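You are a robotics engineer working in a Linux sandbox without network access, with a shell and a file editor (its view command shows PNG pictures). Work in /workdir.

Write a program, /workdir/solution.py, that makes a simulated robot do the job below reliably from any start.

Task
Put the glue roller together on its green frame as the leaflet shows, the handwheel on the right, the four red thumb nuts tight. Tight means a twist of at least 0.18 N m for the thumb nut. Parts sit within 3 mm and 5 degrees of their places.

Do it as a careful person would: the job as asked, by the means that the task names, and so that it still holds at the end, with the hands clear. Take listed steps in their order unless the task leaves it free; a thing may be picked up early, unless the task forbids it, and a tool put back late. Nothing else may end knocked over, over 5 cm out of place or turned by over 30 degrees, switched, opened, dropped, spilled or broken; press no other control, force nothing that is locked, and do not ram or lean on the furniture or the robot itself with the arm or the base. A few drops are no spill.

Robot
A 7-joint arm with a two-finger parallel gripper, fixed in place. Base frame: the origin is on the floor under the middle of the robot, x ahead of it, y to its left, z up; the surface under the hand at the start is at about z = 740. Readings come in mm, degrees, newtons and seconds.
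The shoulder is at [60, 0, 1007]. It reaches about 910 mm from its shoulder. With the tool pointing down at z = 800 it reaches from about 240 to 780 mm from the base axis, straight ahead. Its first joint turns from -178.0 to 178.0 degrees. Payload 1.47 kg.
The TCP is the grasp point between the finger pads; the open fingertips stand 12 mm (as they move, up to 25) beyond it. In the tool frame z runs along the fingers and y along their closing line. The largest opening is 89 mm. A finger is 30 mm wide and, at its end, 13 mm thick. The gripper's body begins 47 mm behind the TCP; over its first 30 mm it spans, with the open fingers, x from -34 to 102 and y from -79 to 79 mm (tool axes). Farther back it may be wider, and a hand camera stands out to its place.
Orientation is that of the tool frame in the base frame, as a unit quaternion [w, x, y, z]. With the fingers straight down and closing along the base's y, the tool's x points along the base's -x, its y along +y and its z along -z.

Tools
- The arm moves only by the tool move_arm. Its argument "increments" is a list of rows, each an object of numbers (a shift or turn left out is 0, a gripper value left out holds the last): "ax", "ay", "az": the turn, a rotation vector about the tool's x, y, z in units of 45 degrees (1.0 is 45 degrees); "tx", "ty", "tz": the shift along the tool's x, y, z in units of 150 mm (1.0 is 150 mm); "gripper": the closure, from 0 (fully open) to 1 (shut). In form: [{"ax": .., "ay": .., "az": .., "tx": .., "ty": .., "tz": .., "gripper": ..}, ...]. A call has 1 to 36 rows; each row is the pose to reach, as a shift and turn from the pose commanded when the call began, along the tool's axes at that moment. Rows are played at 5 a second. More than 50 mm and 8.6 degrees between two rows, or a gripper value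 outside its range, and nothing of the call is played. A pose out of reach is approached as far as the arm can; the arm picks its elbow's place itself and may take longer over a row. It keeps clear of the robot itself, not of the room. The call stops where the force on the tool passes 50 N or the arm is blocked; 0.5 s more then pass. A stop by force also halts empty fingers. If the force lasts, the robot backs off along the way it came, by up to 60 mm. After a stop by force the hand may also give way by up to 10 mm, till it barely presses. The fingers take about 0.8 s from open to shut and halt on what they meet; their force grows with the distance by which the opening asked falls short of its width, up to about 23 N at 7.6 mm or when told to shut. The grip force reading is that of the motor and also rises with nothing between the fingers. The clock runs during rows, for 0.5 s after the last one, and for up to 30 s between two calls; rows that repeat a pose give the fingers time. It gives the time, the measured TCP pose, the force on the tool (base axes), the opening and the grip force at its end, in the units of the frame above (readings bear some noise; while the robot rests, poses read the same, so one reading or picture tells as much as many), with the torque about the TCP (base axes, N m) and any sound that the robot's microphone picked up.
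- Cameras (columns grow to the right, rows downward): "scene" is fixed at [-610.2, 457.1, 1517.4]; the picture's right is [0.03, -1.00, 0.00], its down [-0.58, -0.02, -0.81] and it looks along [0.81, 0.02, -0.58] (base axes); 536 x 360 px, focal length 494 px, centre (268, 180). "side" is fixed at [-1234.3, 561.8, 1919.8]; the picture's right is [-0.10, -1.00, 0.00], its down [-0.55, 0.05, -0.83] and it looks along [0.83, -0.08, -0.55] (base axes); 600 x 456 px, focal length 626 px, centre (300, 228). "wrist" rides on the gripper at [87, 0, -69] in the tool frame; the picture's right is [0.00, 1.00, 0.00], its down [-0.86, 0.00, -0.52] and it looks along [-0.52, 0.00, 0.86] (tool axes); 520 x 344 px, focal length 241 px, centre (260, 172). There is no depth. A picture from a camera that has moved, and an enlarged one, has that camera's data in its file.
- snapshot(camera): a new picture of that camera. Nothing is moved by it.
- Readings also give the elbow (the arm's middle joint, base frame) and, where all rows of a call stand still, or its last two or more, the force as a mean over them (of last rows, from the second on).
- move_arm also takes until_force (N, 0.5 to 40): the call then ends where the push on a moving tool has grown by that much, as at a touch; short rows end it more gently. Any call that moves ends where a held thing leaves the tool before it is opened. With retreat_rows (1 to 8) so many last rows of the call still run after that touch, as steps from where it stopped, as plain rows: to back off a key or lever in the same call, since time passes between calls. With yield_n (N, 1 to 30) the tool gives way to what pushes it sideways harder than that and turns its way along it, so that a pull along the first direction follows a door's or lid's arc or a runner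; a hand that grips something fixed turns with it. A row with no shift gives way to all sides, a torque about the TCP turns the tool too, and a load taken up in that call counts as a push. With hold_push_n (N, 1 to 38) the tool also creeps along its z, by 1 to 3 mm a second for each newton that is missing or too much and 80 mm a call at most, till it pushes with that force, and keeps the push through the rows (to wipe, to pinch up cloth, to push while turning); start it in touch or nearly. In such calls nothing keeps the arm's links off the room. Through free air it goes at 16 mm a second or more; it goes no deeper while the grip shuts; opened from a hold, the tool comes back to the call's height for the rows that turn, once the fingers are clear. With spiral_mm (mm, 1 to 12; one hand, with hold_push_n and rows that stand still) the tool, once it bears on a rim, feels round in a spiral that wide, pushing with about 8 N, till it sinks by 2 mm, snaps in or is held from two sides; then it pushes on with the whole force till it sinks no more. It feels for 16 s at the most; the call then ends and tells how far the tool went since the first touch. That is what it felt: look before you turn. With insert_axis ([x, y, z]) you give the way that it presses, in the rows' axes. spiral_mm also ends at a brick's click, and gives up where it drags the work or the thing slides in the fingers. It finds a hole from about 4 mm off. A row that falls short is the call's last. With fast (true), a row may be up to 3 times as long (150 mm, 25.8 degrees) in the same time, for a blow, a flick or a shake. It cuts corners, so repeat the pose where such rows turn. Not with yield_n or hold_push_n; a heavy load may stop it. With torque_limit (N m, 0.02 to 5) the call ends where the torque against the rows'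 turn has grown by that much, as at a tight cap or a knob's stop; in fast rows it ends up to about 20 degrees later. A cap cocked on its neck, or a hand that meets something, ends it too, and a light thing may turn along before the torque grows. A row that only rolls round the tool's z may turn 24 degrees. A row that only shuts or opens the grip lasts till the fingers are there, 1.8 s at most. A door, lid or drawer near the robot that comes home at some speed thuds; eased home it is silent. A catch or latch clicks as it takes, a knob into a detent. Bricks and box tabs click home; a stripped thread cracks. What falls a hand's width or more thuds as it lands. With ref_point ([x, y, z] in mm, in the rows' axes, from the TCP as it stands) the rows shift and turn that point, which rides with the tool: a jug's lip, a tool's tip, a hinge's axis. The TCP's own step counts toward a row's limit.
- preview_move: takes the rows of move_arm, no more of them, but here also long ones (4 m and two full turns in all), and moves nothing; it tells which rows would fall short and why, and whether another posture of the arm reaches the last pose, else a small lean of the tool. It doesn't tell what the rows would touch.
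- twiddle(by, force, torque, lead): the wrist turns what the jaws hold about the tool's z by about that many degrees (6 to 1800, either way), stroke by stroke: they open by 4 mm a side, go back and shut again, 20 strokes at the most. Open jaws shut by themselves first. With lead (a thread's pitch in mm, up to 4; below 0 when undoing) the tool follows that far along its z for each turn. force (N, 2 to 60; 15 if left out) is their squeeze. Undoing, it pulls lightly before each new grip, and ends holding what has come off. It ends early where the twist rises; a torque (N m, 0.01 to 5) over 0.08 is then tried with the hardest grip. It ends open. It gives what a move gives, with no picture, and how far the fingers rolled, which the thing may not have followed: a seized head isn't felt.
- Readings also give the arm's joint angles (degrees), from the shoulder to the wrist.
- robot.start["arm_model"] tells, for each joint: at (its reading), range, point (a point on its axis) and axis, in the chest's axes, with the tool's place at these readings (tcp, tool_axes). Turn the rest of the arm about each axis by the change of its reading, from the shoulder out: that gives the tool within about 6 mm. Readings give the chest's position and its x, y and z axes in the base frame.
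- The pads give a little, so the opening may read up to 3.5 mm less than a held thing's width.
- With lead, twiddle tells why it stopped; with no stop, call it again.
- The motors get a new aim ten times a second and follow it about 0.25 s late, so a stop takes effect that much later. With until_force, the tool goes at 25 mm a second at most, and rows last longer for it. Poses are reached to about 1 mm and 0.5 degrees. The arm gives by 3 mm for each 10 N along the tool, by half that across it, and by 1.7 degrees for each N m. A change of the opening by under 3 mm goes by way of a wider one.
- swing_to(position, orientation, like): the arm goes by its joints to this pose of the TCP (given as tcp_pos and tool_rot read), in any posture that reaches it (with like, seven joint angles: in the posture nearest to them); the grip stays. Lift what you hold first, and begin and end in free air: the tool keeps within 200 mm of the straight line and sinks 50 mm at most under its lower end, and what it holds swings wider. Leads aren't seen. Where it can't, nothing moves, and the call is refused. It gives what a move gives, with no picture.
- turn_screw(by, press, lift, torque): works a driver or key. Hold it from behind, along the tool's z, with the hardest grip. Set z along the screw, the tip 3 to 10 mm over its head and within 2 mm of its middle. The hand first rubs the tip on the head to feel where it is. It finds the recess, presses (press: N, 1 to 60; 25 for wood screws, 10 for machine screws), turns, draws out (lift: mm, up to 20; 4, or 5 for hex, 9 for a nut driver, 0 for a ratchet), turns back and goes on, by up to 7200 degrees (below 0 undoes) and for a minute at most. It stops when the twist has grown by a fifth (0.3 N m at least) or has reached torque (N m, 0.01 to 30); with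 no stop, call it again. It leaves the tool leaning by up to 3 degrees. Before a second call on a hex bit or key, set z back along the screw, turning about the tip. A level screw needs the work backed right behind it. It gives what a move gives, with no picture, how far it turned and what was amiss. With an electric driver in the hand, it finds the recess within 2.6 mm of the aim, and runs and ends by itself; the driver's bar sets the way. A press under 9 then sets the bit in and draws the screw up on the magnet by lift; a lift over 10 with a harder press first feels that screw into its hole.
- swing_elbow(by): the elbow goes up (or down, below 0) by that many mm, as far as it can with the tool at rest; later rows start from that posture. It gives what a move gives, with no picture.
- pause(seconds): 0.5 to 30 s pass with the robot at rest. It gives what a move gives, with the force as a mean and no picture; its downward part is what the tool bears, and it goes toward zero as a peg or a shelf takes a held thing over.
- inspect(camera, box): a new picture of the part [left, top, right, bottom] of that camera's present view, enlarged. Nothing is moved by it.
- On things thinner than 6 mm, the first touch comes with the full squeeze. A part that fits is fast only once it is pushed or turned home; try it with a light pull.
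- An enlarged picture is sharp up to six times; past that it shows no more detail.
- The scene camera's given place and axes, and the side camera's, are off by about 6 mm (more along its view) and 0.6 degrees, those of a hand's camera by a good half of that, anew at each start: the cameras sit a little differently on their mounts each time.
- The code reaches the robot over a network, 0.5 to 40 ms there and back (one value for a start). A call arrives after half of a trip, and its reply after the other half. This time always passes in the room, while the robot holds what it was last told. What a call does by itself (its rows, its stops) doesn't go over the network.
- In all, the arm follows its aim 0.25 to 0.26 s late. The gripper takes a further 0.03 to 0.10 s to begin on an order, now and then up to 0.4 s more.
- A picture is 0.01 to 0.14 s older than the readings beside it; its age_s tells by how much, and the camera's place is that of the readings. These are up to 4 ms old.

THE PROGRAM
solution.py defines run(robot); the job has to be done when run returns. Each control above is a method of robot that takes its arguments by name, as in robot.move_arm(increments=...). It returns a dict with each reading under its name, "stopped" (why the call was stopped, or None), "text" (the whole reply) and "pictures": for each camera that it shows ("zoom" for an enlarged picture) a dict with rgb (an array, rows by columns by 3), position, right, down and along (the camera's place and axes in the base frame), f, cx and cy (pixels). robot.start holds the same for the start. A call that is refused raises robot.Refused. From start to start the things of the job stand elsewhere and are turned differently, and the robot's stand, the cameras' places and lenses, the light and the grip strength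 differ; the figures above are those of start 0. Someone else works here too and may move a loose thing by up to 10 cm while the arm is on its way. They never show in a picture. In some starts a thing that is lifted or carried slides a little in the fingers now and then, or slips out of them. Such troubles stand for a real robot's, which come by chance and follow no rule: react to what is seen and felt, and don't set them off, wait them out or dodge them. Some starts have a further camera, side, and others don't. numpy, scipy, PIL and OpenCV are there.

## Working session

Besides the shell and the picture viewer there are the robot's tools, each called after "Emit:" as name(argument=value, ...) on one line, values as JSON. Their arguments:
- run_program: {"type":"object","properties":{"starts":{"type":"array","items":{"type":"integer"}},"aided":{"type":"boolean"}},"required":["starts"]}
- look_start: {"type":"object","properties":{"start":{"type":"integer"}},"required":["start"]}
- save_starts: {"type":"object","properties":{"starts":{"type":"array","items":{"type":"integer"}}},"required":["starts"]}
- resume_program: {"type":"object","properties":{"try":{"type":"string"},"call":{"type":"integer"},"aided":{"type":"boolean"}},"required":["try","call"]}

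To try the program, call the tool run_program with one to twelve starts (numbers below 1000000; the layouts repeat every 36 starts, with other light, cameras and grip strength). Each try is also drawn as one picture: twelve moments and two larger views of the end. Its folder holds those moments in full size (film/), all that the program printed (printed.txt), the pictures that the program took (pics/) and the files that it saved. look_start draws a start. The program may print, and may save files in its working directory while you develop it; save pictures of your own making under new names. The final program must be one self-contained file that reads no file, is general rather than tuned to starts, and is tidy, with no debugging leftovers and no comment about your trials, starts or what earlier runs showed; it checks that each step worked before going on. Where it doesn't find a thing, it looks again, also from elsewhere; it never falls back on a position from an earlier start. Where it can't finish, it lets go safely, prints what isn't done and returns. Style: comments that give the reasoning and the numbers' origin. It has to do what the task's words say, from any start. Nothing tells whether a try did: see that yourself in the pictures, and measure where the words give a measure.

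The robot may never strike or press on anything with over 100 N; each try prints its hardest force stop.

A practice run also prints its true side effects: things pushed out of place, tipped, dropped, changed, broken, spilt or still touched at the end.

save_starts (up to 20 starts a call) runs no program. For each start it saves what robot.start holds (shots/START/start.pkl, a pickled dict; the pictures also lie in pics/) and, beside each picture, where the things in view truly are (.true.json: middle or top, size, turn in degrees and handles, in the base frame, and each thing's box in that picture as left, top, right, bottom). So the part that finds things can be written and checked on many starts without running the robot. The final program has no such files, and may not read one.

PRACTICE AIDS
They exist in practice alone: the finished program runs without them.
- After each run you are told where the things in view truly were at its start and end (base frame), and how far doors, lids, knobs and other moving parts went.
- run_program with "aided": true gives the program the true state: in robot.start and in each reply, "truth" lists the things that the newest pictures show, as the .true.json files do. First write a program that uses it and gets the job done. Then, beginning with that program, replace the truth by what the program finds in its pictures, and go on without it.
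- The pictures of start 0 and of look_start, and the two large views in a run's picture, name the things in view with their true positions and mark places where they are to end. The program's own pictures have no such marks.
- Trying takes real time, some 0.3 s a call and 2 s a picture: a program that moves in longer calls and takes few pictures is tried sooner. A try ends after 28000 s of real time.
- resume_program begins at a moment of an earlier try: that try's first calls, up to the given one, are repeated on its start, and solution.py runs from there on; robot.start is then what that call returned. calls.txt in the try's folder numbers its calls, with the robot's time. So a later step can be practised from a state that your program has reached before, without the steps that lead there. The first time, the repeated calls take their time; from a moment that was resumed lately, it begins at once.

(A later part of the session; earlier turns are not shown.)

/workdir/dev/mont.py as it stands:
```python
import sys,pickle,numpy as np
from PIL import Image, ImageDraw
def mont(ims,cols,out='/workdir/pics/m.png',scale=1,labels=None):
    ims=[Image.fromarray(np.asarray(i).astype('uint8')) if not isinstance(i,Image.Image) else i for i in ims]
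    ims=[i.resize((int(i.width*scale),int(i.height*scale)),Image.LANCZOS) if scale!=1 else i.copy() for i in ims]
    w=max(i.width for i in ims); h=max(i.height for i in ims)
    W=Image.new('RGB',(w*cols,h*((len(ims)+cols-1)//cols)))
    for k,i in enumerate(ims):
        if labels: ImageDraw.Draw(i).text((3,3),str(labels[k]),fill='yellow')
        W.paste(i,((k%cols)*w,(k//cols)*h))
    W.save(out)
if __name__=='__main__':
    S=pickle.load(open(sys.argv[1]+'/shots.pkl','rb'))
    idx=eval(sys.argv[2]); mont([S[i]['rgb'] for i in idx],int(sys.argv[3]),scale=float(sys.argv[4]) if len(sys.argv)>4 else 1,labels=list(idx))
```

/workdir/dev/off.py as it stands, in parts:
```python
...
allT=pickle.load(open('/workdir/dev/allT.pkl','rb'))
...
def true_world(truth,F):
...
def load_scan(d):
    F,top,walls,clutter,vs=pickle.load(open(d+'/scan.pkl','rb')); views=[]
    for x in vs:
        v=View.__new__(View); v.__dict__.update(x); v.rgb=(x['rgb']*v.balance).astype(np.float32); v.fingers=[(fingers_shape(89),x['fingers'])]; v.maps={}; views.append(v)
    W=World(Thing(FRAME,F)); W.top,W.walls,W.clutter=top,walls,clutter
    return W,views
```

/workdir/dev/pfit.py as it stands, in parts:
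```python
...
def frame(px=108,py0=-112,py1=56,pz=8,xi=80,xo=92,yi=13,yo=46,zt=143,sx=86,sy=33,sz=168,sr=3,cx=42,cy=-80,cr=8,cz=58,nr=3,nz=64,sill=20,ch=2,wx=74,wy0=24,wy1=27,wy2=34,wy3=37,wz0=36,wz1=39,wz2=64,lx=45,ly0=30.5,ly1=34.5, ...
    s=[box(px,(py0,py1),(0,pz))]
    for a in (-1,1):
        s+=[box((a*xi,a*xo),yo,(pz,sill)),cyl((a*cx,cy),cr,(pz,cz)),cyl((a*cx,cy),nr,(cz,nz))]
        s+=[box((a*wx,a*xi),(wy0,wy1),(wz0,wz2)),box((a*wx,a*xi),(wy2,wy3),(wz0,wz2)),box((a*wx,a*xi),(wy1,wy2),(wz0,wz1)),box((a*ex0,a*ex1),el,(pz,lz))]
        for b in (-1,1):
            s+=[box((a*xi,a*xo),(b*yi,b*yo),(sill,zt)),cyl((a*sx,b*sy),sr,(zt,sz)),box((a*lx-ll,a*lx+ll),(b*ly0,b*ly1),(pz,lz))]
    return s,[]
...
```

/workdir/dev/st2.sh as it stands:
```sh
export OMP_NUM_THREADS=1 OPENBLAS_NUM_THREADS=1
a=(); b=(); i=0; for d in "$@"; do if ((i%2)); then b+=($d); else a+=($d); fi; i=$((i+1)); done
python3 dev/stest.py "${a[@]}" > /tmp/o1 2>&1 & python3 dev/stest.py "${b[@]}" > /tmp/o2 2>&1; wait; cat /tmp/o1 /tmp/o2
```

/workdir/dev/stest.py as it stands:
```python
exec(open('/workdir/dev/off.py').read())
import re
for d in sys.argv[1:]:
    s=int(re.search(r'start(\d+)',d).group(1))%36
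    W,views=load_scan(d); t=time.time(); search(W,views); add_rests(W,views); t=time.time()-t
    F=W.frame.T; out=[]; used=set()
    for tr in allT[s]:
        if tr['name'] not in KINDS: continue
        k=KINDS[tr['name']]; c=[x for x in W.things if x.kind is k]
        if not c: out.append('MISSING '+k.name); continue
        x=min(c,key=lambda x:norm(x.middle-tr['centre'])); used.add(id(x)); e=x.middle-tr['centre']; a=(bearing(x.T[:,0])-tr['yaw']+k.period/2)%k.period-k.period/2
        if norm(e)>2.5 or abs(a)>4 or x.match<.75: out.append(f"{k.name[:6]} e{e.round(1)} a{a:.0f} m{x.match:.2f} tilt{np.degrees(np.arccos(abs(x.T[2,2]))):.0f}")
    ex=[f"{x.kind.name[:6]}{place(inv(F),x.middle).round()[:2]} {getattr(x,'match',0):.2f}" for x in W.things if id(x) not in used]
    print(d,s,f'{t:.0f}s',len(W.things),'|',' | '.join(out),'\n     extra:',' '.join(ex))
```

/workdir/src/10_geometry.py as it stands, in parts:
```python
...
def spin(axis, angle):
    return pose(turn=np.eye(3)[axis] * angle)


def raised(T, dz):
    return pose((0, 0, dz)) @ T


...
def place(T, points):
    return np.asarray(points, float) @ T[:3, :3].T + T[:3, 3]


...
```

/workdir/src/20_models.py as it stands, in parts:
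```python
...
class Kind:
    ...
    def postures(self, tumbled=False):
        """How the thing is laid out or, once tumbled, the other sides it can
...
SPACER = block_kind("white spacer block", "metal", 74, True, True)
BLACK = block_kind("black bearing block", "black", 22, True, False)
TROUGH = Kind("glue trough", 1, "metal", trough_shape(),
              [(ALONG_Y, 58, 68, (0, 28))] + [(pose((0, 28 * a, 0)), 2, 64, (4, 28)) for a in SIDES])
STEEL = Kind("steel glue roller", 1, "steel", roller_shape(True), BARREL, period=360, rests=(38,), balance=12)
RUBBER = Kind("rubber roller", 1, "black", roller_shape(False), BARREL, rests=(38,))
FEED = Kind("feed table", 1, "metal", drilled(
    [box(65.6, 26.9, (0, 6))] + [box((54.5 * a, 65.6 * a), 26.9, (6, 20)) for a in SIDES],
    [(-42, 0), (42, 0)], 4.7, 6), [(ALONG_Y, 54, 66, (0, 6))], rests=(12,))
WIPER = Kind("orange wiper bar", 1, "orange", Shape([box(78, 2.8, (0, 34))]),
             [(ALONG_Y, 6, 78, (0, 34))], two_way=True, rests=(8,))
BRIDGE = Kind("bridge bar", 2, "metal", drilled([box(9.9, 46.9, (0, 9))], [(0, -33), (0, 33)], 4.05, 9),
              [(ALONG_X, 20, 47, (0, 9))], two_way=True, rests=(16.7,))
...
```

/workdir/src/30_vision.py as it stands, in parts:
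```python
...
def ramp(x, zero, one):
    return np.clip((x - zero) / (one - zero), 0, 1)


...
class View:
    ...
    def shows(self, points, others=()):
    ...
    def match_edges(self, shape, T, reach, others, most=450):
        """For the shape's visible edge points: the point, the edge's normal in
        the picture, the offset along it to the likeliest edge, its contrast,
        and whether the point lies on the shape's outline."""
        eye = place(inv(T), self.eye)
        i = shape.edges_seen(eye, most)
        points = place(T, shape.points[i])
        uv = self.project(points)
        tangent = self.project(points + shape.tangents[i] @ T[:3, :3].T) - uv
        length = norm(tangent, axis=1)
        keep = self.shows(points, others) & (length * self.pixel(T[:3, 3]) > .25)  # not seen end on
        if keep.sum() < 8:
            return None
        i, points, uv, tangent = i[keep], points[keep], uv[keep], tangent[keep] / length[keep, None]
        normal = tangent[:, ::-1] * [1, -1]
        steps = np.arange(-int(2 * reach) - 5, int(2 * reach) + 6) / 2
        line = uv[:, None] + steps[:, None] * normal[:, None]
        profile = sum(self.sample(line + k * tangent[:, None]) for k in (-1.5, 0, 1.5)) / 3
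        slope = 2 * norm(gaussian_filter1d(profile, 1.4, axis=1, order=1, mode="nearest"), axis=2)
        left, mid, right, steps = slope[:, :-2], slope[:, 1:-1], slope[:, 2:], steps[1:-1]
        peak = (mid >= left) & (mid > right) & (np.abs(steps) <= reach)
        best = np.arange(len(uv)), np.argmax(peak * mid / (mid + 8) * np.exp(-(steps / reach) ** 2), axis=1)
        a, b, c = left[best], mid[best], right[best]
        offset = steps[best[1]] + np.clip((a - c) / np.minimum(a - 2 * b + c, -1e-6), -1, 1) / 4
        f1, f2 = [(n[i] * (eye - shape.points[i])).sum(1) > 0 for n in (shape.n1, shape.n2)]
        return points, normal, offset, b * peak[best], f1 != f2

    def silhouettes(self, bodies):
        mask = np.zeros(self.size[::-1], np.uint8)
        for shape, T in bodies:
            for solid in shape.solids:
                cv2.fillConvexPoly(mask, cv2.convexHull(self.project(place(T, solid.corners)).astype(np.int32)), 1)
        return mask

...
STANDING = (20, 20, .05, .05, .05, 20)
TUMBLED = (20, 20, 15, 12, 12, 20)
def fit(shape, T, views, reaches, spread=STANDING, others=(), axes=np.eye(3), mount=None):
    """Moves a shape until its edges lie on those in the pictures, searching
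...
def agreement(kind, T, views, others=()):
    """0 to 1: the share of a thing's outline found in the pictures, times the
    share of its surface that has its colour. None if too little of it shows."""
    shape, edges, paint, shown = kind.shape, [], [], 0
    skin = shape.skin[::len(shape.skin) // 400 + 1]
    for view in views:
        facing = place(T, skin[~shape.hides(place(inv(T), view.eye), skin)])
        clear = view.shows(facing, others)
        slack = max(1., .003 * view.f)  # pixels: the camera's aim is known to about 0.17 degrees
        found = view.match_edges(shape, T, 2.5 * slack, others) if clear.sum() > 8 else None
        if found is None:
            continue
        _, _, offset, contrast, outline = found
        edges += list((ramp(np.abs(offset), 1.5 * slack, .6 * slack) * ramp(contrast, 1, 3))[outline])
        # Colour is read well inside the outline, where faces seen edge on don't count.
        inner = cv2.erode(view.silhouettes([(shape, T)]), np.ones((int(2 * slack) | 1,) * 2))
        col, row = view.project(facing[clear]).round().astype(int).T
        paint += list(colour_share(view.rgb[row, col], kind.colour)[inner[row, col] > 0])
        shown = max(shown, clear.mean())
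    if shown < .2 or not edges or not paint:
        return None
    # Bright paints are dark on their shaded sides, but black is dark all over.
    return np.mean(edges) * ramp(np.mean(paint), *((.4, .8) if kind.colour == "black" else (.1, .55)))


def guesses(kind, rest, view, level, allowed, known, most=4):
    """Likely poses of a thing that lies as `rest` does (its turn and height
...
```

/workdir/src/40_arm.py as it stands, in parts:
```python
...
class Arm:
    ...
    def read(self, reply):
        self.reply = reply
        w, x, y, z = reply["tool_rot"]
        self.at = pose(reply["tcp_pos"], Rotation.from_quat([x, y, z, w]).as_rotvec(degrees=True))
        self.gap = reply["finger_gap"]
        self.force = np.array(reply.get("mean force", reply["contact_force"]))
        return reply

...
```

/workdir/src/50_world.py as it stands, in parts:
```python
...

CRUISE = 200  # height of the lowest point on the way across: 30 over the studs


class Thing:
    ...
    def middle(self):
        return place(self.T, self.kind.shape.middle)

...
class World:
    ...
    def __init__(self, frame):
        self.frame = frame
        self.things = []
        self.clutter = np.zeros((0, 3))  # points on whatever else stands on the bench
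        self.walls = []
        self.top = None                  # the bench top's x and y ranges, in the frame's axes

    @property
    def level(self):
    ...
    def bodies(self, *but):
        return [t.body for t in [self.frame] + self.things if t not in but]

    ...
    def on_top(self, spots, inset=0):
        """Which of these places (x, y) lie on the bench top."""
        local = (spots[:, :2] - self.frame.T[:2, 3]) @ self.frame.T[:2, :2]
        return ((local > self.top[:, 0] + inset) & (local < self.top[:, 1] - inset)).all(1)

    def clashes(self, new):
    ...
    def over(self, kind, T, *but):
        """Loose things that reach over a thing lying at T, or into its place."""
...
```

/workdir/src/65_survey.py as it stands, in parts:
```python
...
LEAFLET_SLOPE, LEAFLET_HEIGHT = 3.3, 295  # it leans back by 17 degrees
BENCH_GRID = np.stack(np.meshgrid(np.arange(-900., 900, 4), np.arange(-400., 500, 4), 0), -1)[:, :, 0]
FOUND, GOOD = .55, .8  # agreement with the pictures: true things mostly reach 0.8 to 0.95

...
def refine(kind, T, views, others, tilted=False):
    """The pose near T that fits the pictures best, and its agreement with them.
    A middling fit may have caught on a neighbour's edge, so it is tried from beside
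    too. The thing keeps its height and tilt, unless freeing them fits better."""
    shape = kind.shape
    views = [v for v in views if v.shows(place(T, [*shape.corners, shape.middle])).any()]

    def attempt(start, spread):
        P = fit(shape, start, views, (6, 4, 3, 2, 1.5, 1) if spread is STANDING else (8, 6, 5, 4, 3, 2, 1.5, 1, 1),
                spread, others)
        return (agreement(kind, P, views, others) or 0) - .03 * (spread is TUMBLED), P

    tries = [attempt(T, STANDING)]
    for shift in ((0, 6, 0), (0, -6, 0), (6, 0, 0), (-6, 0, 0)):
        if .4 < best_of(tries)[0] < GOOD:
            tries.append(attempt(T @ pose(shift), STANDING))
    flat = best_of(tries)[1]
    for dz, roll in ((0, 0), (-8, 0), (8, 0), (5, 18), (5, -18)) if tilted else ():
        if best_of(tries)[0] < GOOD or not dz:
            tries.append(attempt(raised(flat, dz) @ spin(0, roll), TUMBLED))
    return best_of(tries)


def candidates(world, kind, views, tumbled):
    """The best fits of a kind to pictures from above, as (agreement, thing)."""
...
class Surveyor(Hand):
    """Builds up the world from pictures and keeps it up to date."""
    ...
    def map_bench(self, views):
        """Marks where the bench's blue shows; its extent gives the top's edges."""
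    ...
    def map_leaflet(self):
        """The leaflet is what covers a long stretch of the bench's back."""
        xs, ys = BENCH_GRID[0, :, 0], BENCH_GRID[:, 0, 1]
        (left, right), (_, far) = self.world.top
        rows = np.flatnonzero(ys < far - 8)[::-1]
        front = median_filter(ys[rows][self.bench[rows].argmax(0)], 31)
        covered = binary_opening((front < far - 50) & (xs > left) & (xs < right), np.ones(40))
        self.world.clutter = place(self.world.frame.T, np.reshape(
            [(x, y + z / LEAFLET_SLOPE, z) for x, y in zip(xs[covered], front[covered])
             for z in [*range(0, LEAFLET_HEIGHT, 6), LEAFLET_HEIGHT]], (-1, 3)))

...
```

View /workdir/pics/m.png

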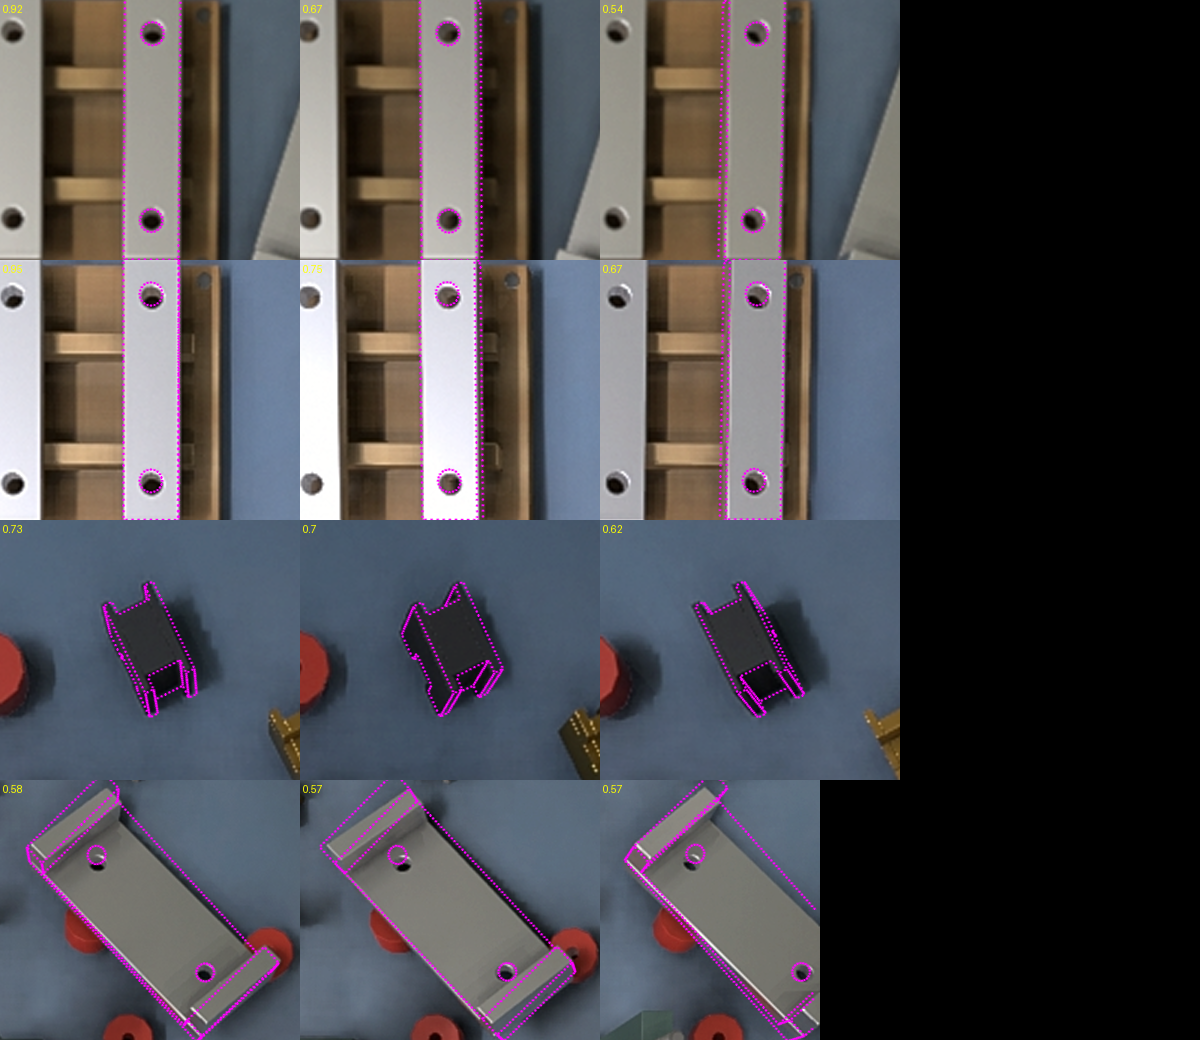

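```bash
cd /workdir && python3 - <<'EOF'
p='src/30_vision.py'; s=open(p).read()
s=s.replace('''        and whether the point lies on the shape's outline."""''','''        and the point's number in the shape if its edge is sure to show (on the
        outline, or round a face that is turned up), else -1."""''')
s=s.replace('''        return points, normal, offset, b * peak[best], f1 != f2
''','''        upper = np.maximum(shape.n1[i] @ T[2, :3], shape.n2[i] @ T[2, :3]) > .7
        return points, normal, offset, b * peak[best], np.where((f1 != f2) | upper & ~shape.groove[i], i, -1)
''')
s=s.replace('''        _, _, offset, contrast, outline = found
        edges += list((ramp(np.abs(offset), 1.5 * slack, .6 * slack) * ramp(contrast, 1, 3))[outline])
''','''        _, _, offset, contrast, i = found
        edges += list((ramp(np.abs(offset), 1.5 * slack, .6 * slack) * ramp(contrast, 1, 3))[i >= 0])
        ways += list(np.abs(shape.tangents[i[i >= 0]]).argmax(1))
''')
s=s.replace("shape, edges, paint, shown = kind.shape, [], [], 0","shape, edges, ways, paint, shown = kind.shape, [], [], [], 0")
s=s.replace('''    # Bright paints are dark on their shaded sides, but black is dark all over.
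    return np.mean(edges) * ramp(''','''    # A bar's short ends count for more than their length, or it could slide along
    # itself. Bright paints are dark on their shaded sides, but black is dark all over.
    outline = np.average(edges, weights=np.bincount(ways)[ways] ** -.6)
    return outline * ramp(''')
open(p,'w').write(s)
p='src/50_world.py'; s=open(p).read()
s=s.replace('''        """Which of these places (x, y) lie on the bench top."""
        local = (spots[:, :2] - self.frame.T[:2, 3]) @ self.frame.T[:2, :2]
        return ((local > self.top[:, 0] + inset) & (local < self.top[:, 1] - inset)).all(1)
''','''        """Which of these places (x, y) lie on the bench top and not behind the leaflet's foot."""
        local = (spots[:, :2] - self.frame.T[:2, 3]) @ self.frame.T[:2, :2]
        before = local[:, 1] < np.interp(local[:, 0], BENCH_GRID[0, :, 0], self.leaflet) - inset
        return before & ((local > self.top[:, 0] + inset) & (local < self.top[:, 1] - inset)).all(1)
''')
s=s.replace('''        self.top = None                  # the bench top's x and y ranges, in the frame's axes
''','''        self.top = None                  # the bench top's x and y ranges, in the frame's axes
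        self.leaflet = np.full(BENCH_GRID.shape[1], 1e4)  # the y of its foot at each x of the grid
''')
s=s.replace('''CRUISE = 200  # height of the lowest point on the way across: 30 over the studs
''','''CRUISE = 200  # height of the lowest point on the way across: 30 over the studs
BENCH_GRID = np.stack(np.meshgrid(np.arange(-900., 900, 4), np.arange(-400., 500, 4), 0), -1)[:, :, 0]
''')
open(p,'w').write(s)
p='src/65_survey.py'; s=open(p).read()
s=s.replace('''BENCH_GRID = np.stack(np.meshgrid(np.arange(-900., 900, 4), np.arange(-400., 500, 4), 0), -1)[:, :, 0]
''','')
s=s.replace('''        self.world.clutter = place(self.world.frame.T, np.reshape(''','''        self.world.leaflet = np.where(covered, front, 1e4)
        self.world.clutter = place(self.world.frame.T, np.reshape(''')
open(p,'w').write(s)
p='dev/off.py'; s=open(p).read()
s=s.replace('''W.top,W.walls,W.clutter=top,walls,clutter
''','''W.top,W.walls,W.clutter=top,walls,clutter
    h=Surveyor.__new__(Surveyor); h.world=W; h.bench=np.zeros(BENCH_GRID.shape[:2],bool); h.map_bench(views); h.map_leaflet()
''')
open(p,'w').write(s)
EOF
cat > /tmp/c.py <<'EOF'
exec(open('/workdir/dev/off.py').read())
W,views=load_scan('runs/017_start6'); TW=true_world(allT[6],W.frame.T); th=[t for t in TW.things if t.kind is FEED][0]
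vs=[v for v in views if v.shows(th.middle[None]).all()]
gs=sorted([g for v in vs for g in guesses(FEED,FEED.postures()[0],v,W.level,W.on_top,v.silhouettes(W.bodies()))],key=lambda g:-g[0])[:2]
for sc,T in gs:
  for reaches in [(8,6,5,4,3,2,1.5,1,1),(12,12,10,8,8,6,6,5,4,3,2,1.5,1,1)]:
    out=[]
    for dz,roll,pitch in [(0,0,0),(8,0,0),(5,18,0),(5,-18,0),(5,18,10),(5,-18,10),(5,18,-10),(5,-18,-10),(5,0,10),(5,0,-10)]:
        P=fit(FEED.shape,raised(T,dz)@spin(0,roll)@spin(1,pitch),vs,reaches,TUMBLED,W.bodies())
        out.append(f"{agreement(FEED,P,vs,W.bodies()):.2f}/{norm(place(P,FEED.shape.middle)-th.middle):.0f}/{np.degrees(np.arcsin(P[2,1])):.0f},{np.degrees(np.arcsin(P[2,0])):.0f}")
    print(out)
W,views=load_scan('runs/019_start68'); W.things=[t for t in true_world(allT[32],W.frame.T).things if t.kind in (STEEL,RUBBER,TROUGH,FEED,WIPER,BRIDGE,SPACER)]
print([(round(m,2),place(inv(W.frame.T),t.middle).round()[:2]) for m,t in candidates(W,BLACK,views,False)])
EOF
python3 /tmp/c.py
```

```text
['0.61/9/13,-2', '0.57/8/6,-2', '0.59/6/20,-2', '0.52/21/-23,-8', '0.62/8/10,-15', '0.50/18/-22,-15', '0.58/11/17,4', '0.52/20/-23,-2', '0.65/5/7,-12', '0.59/13/2,1']
['0.94/2/15,-9', '0.94/2/13,-9', '0.94/2/13,-9', '0.56/18/-23,-9', '0.94/2/13,-9', '0.58/16/-21,-9', '0.94/2/15,-9', '0.50/21/-23,-9', '0.94/2/13,-9', '0.94/2/15,-9']
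['0.94/2/13,-9', '0.94/2/13,-9', '0.94/2/15,-9', '0.66/5/5,-3', '0.94/2/15,-9', '0.94/2/13,-9', '0.66/6/15,-1', '0.49/10/-20,5', '0.94/2/13,-9', '0.65/6/15,-2']
['0.94/2/13,-9', '0.94/2/13,-9', '0.94/2/13,-9', '0.94/2/13,-9', '0.94/2/13,-9', '0.94/2/13,-9', '0.94/2/13,-9', '0.56/18/-23,-9', '0.94/2/13,-9', '0.94/2/13,-9']
[(np.float64(0.93), array([232., 179.])), (0.0, array([416., 103.])), (np.float64(0.91), array([494.,  57.]))]
```

```bash
cd /workdir && python3 - <<'EOF'
p='src/65_survey.py'; s=open(p).read()
s=s.replace('''        P = fit(shape, start, views, (6, 4, 3, 2, 1.5, 1) if spread is STANDING else (8, 6, 5, 4, 3, 2, 1.5, 1, 1),
                spread, others)
''','''        reaches = (12, 12, 10, 8, 8, 6) * (spread is TUMBLED) + (6, 4, 3, 2, 1.5, 1, 1)
        P = fit(shape, start, views, reaches, spread, others)
''')
s=s.replace("((0, 0), (-8, 0), (8, 0), (5, 18), (5, -18))","((0, 0), (-8, 0), (5, 18), (5, -18))")
open(p,'w').write(s)
EOF
bash dev/st2.sh runs/017_start6 runs/019_start{38,44,47,58,61,68,71}
```

```text
runs/017_start6 6 30s 21 | thumb  e[-61.8 -20.7  -1.6] a2 m0.95 tilt0 
     extra: thumb [266. 225.] 0.96 roller[-280.  -81.] 0.00 roller[-280.    6.] 0.00 wiper [ -0. 120.] 0.00 bridge[360. 100.] 0.00 feed t[400. -45.] 0.00
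runs/019_start44 8 30s 22 | thumb  e[ 0.9  2.5 -1.5] a-1 m0.82 tilt0 
     extra: thumb [194. 186.] 0.93 roller[-280.  -81.] 0.00 roller[-280.    5.] 0.00 wiper [  0. 119.] 0.00 bridge[360. 100.] 0.00 feed t[400. -46.] 0.00
runs/019_start58 22 35s 22 |  
     extra: thumb [226. 118.] 0.97 roller[-280.  -80.] 0.00 roller[-280.    6.] 0.00 wiper [  0. 120.] 0.00 bridge[360.  99.] 0.00 feed t[400. -46.] 0.00
runs/019_start68 32 29s 22 |  
     extra: thumb [233. 112.] 0.85 roller[-280.  -80.] 0.00 roller[-280.    6.] 0.00 wiper [ -0. 120.] 0.00 bridge[366. 100.] 0.00 feed t[400. -46.] 0.00
runs/019_start38 2 28s 22 |  
     extra: thumb [190.  28.] 0.92 roller[-280.  -80.] 0.00 roller[-280.    6.] 0.00 wiper [ -0. 120.] 0.00 bridge[360. 100.] 0.00 feed t[400. -45.] 0.00
runs/019_start47 11 30s 22 |  
     extra: thumb [309. -10.] 0.97 roller[-280.  -81.] 0.00 roller[-280.    6.] 0.00 wiper [ -0. 120.] 0.00 bridge[360. 100.] 0.00 feed t[400. -46.] 0.00
runs/019_start61 25 27s 22 |  
     extra: thumb [215. 214.] 0.94 roller[-280.  -81.] 0.00 roller[-280.    5.] 0.00 wiper [  0. 119.] 0.00 bridge[360. 100.] 0.00 feed t[400. -46.] 0.00
runs/019_start71 35 31s 22 |  
     extra: thumb [212. 156.] 0.97 roller[-280.  -81.] 0.00 roller[-280.    5.] 0.00 wiper [ -0. 119.] 0.00 bridge[360.  99.] 0.00 feed t[400. -46.] 0.00
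```

```bash
cd /workdir; grep -n -A40 "== thumb" runs/016_start1/printed.txt | cut -c1-520 | head -42; grep -E "^==|seated" runs/016_start1/printed.txt | cut -c1-120
```

```text
84:== thumb nut seen [-0.4, -0.9, -0.0, -0.0, -0.0, -0.5] 1.0
85-   last look [0.2, -0.0, -0.0, -0.0, -0.0, 0.1] 1.0
86-   in hand [-0.7, 0.8, -0.8, 0.0, 0.3, 0.0] 0.99
87-   fall 0.0
88-   down [-0.8, -0.6, 16.8, -0.3, -0.2, -0.0] [ 0.42 -0.14 -0.4 ]
89-   down [0.4, 0.1, 5.6, 0.2, -0.2, -0.0] [-1.13  0.14 -0.7 ]
90-  twiddle None [0.6, -0.2, 2.4, -0.4, -0.8, 129.6] 40.6 ['time: 1043.7', 'contact_force: [0.1, -0.6, 0.3]', 'mean force: [0.08, 0.03, 0.04]', 'wrist_torque: [-0.04, -0.02, 0.0]', 'gripper_force: 0.0', 'fingers rolled: 1130.0', 'strokes: 7']
91-  twiddle None [0.7, -0.1, -0.8, -0.4, -0.2, 129.2] 40.6 ['time: 1102.9', 'contact_force: [0.4, -0.1, 0.7]', 'mean force: [0.08, 0.05, -0.12]', 'wrist_torque: [-0.02, -0.01, 0.03]', 'gripper_force: 0.0', 'fingers rolled: 900.0', 'strokes: 6']
92-  twiddle the twist at the wrist rose to the torque asked for [0.7, 0.2, -1.3, -0.3, -0.3, -67.7] 40.1 ['time: 1135.1', 'contact_force: [-0.1, 0.3, 0.2]', 'mean force: [0.03, 0.1, -0.04]', 'wrist_torque: [0.0, -0.01, -0.02]', 'gripper_force: 0.0', 'fingers rolled: 184.0', 'strokes: 4', 'stopped: the twist at the wrist rose to the torque asked for']
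93- seated [-0.1, -0.1, -1.2, -0.8, 0.9, -0.9] 0.91
94:== thumb nut seen [-0.5, 0.1, -0.0, 0.0, -0.0, 0.3] 0.99
95-   last look [0.2, 0.5, -0.0, 0.0, 0.0, -0.3] 0.98
96-   in hand [-0.1, -0.3, 0.1, -0.2, 0.2, -0.0] 1.0
97-   fall 0.0
98-   down [0.2, 0.6, 4.6, 0.2, 0.1, 0.1] [-0.85  0.42 -0.1 ]
99-  twiddle None [0.7, -0.1, 1.9, -0.2, 0.8, -30.0] 40.8 ['time: 1252.2', 'contact_force: [0.3, 0.4, 0.0]', 'mean force: [-0.22, 0.03, -0.23]', 'wrist_torque: [-0.01, 0.01, -0.03]', 'gripper_force: 0.0', 'fingers rolled: 930.0', 'strokes: 6']
100-  twiddle None [0.6, -0.2, -1.9, 0.2, 0.7, -30.7] 40.8 ['time: 1311.7', 'contact_force: [0.4, 0.6, 0.2]', 'mean force: [0.16, 0.03, -0.1]', 'wrist_torque: [0.0, -0.01, 0.02]', 'gripper_force: 0.0', 'fingers rolled: 900.0', 'strokes: 6']
101-  twiddle it turns too hard, or the strokes slip, at about 0.20 N m [0.8, -0.2, -2.5, 0.7, 0.7, -15.1] 39.8 ['time: 1347.2', 'contact_force: [0.0, -0.1, 0.4]', 'mean force: [-0.15, 0.12, -0.01]', 'wrist_torque: [0.0, -0.03, -0.01]', 'gripper_force: 0.0', 'fingers rolled: 320.0', 'strokes: 4', 'stopped: it turns too hard, or the strokes slip, at about 0.20 N m']
102- seated [-0.1, -0.3, -1.2, -0.9, 0.8, -7.4] 0.97
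103:== thumb nut seen [-0.9, 0.2, -0.0, 0.0, 0.0, -0.5] 0.83
104-   last look [0.3, -0.2, -0.0, -0.0, 0.0, 0.0] 0.98
105-   in hand [-0.9, -0.0, -0.5, 0.2, 1.3, -0.0] 1.0
106-   fall 0.0
107-   down [-0.9, -0.6, 15.5, -0.0, 0.3, -0.2] [-0.14 -0.14  0.7 ]
108-   down [-0.7, -0.2, 14.5, -0.0, 0.3, -0.2] [ 0.78 -0.07 -0.8 ]
109-   down [0.1, 0.3, 4.7, 0.1, 0.2, -0.2] [ 0.92  0.55 -1.33]
110-  twiddle None [0.9, 0.3, 1.7, 1.9, -0.5, -89.8] 37.9 ['time: 1471.8', 'contact_force: [-0.2, 0.7, -0.3]', 'mean force: [0.02, -0.05, -0.08]', 'wrist_torque: [0.03, 0.01, 0.01]', 'gripper_force: 0.0', 'fingers rolled: 990.0', 'strokes: 7']
111-  twiddle None [0.2, -0.6, -0.8, 1.3, -0.3, -120.1] 37.9 ['time: 1531.3', 'contact_force: [-0.2, -0.2, 0.0]', 'mean force: [-0.06, 0.12, -0.13]', 'wrist_torque: [0.0, -0.01, -0.02]', 'gripper_force: 0.1', 'fingers rolled: 930.0', 'strokes: 6']
112-  twiddle the twist at the wrist rose to the torque asked for [0.6, 0.3, -1.8, -0.3, 0.7, -5.7] 38.2 ['time: 1565.8', 'contact_force: [0.2, -0.5, -0.6]', 'mean force: [-0.01, -0.1, -0.01]', 'wrist_torque: [0.02, 0.01, 0.01]', 'gripper_force: 0.0', 'fingers rolled: 235.0', 'strokes: 4', 'stopped: the twist at the wrist rose to the torque asked for']
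113- seated [0.1, -0.1, -1.1, -0.8, 0.5, -7.6] 0.99
== brass bearing block seen [-0.3, 0.7, -0.0, 0.0, -0.0, 0.2] 0.74
 seated [0.2, 0.0, -0.3, 0.2, -0.4, -1.0] 0.89
== brass bearing block seen [0.2, -0.4, -0.0, -0.0, -0.0, -0.3] 0.33
 seated [-0.2, -0.0, -0.7, -0.0, 0.5, -0.2] 0.91
== glue trough seen [0.6, 0.4, -0.0, 0.0, -0.0, -0.2] 0.61
 seated [0.0, 1.1, -0.7, 1.7, 0.0, 0.2] 0.72
== steel glue roller seen [0.7, -0.1, -0.0, 0.0, 0.0, -0.0] 0.83
 seated [0.7, -0.1, -0.7, 0.9, 0.1, -0.1] 0.82
== feed table seen [-0.1, 0.5, -0.0, 0.0, -0.0, -0.1] 0.88
 seated [-0.8, 0.7, -1.6, 0.3, 0.2, -0.1] 0.86
== orange wiper bar seen [0.7, 0.5, -0.0, 0.0, -0.0, 0.0] 0.96
 seated [-0.5, 0.5, 3.4, 1.2, -0.9, 0.5] 0.9
== white spacer block seen [0.6, 0.4, -0.0, -0.0, 0.0, -0.4] 0.85
 seated [0.4, -0.4, -0.3, -0.2, 0.1, 0.1] 0.77
== white spacer block seen [-0.3, -0.0, -0.0, -0.0, -0.0, -0.3] 0.87
 seated [0.3, 0.5, -0.4, 0.0, 0.0, 0.3] 0.8
== rubber roller seen [0.6, 0.9, -0.0, -0.0, 0.0, 0.0] 0.93
 seated [-0.3, -0.5, -0.6, -0.3, 0.1, -0.0] 0.82
== black bearing block seen [-0.3, 0.1, -0.0, -0.0, 0.0, 0.2] 0.77
 seated [0.0, 0.2, -0.8, -0.0, 0.0, -0.1] 0.96
== black bearing block seen [-0.5, 0.5, -0.0, 0.0, 0.0, -0.2] 0.98
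 seated [-0.2, -0.1, -0.6, 0.1, 0.2, 0.2] 0.96
== bridge bar seen [0.1, 0.2, -0.0, 0.0, -0.0, -0.0] 0.99
 seated [0.7, -0.1, -0.8, -0.0, -0.4, 0.2] 0.9
== bridge bar seen [0.7, 0.0, 0.0, 0.0, 0.0, -0.0] 0.97
 seated [-0.5, -0.3, -1.3, 0.1, 0.8, -0.1] 0.92
== thumb nut seen [-0.4, -0.9, -0.0, -0.0, -0.0, -0.5] 1.0
 seated [-0.1, -0.1, -1.2, -0.8, 0.9, -0.9] 0.91
== thumb nut seen [-0.5, 0.1, -0.0, 0.0, -0.0, 0.3] 0.99
 seated [-0.1, -0.3, -1.2, -0.9, 0.8, -7.4] 0.97
== thumb nut seen [-0.9, 0.2, -0.0, 0.0, 0.0, -0.5] 0.83
 seated [0.1, -0.1, -1.1, -0.8, 0.5, -7.6] 0.99
```

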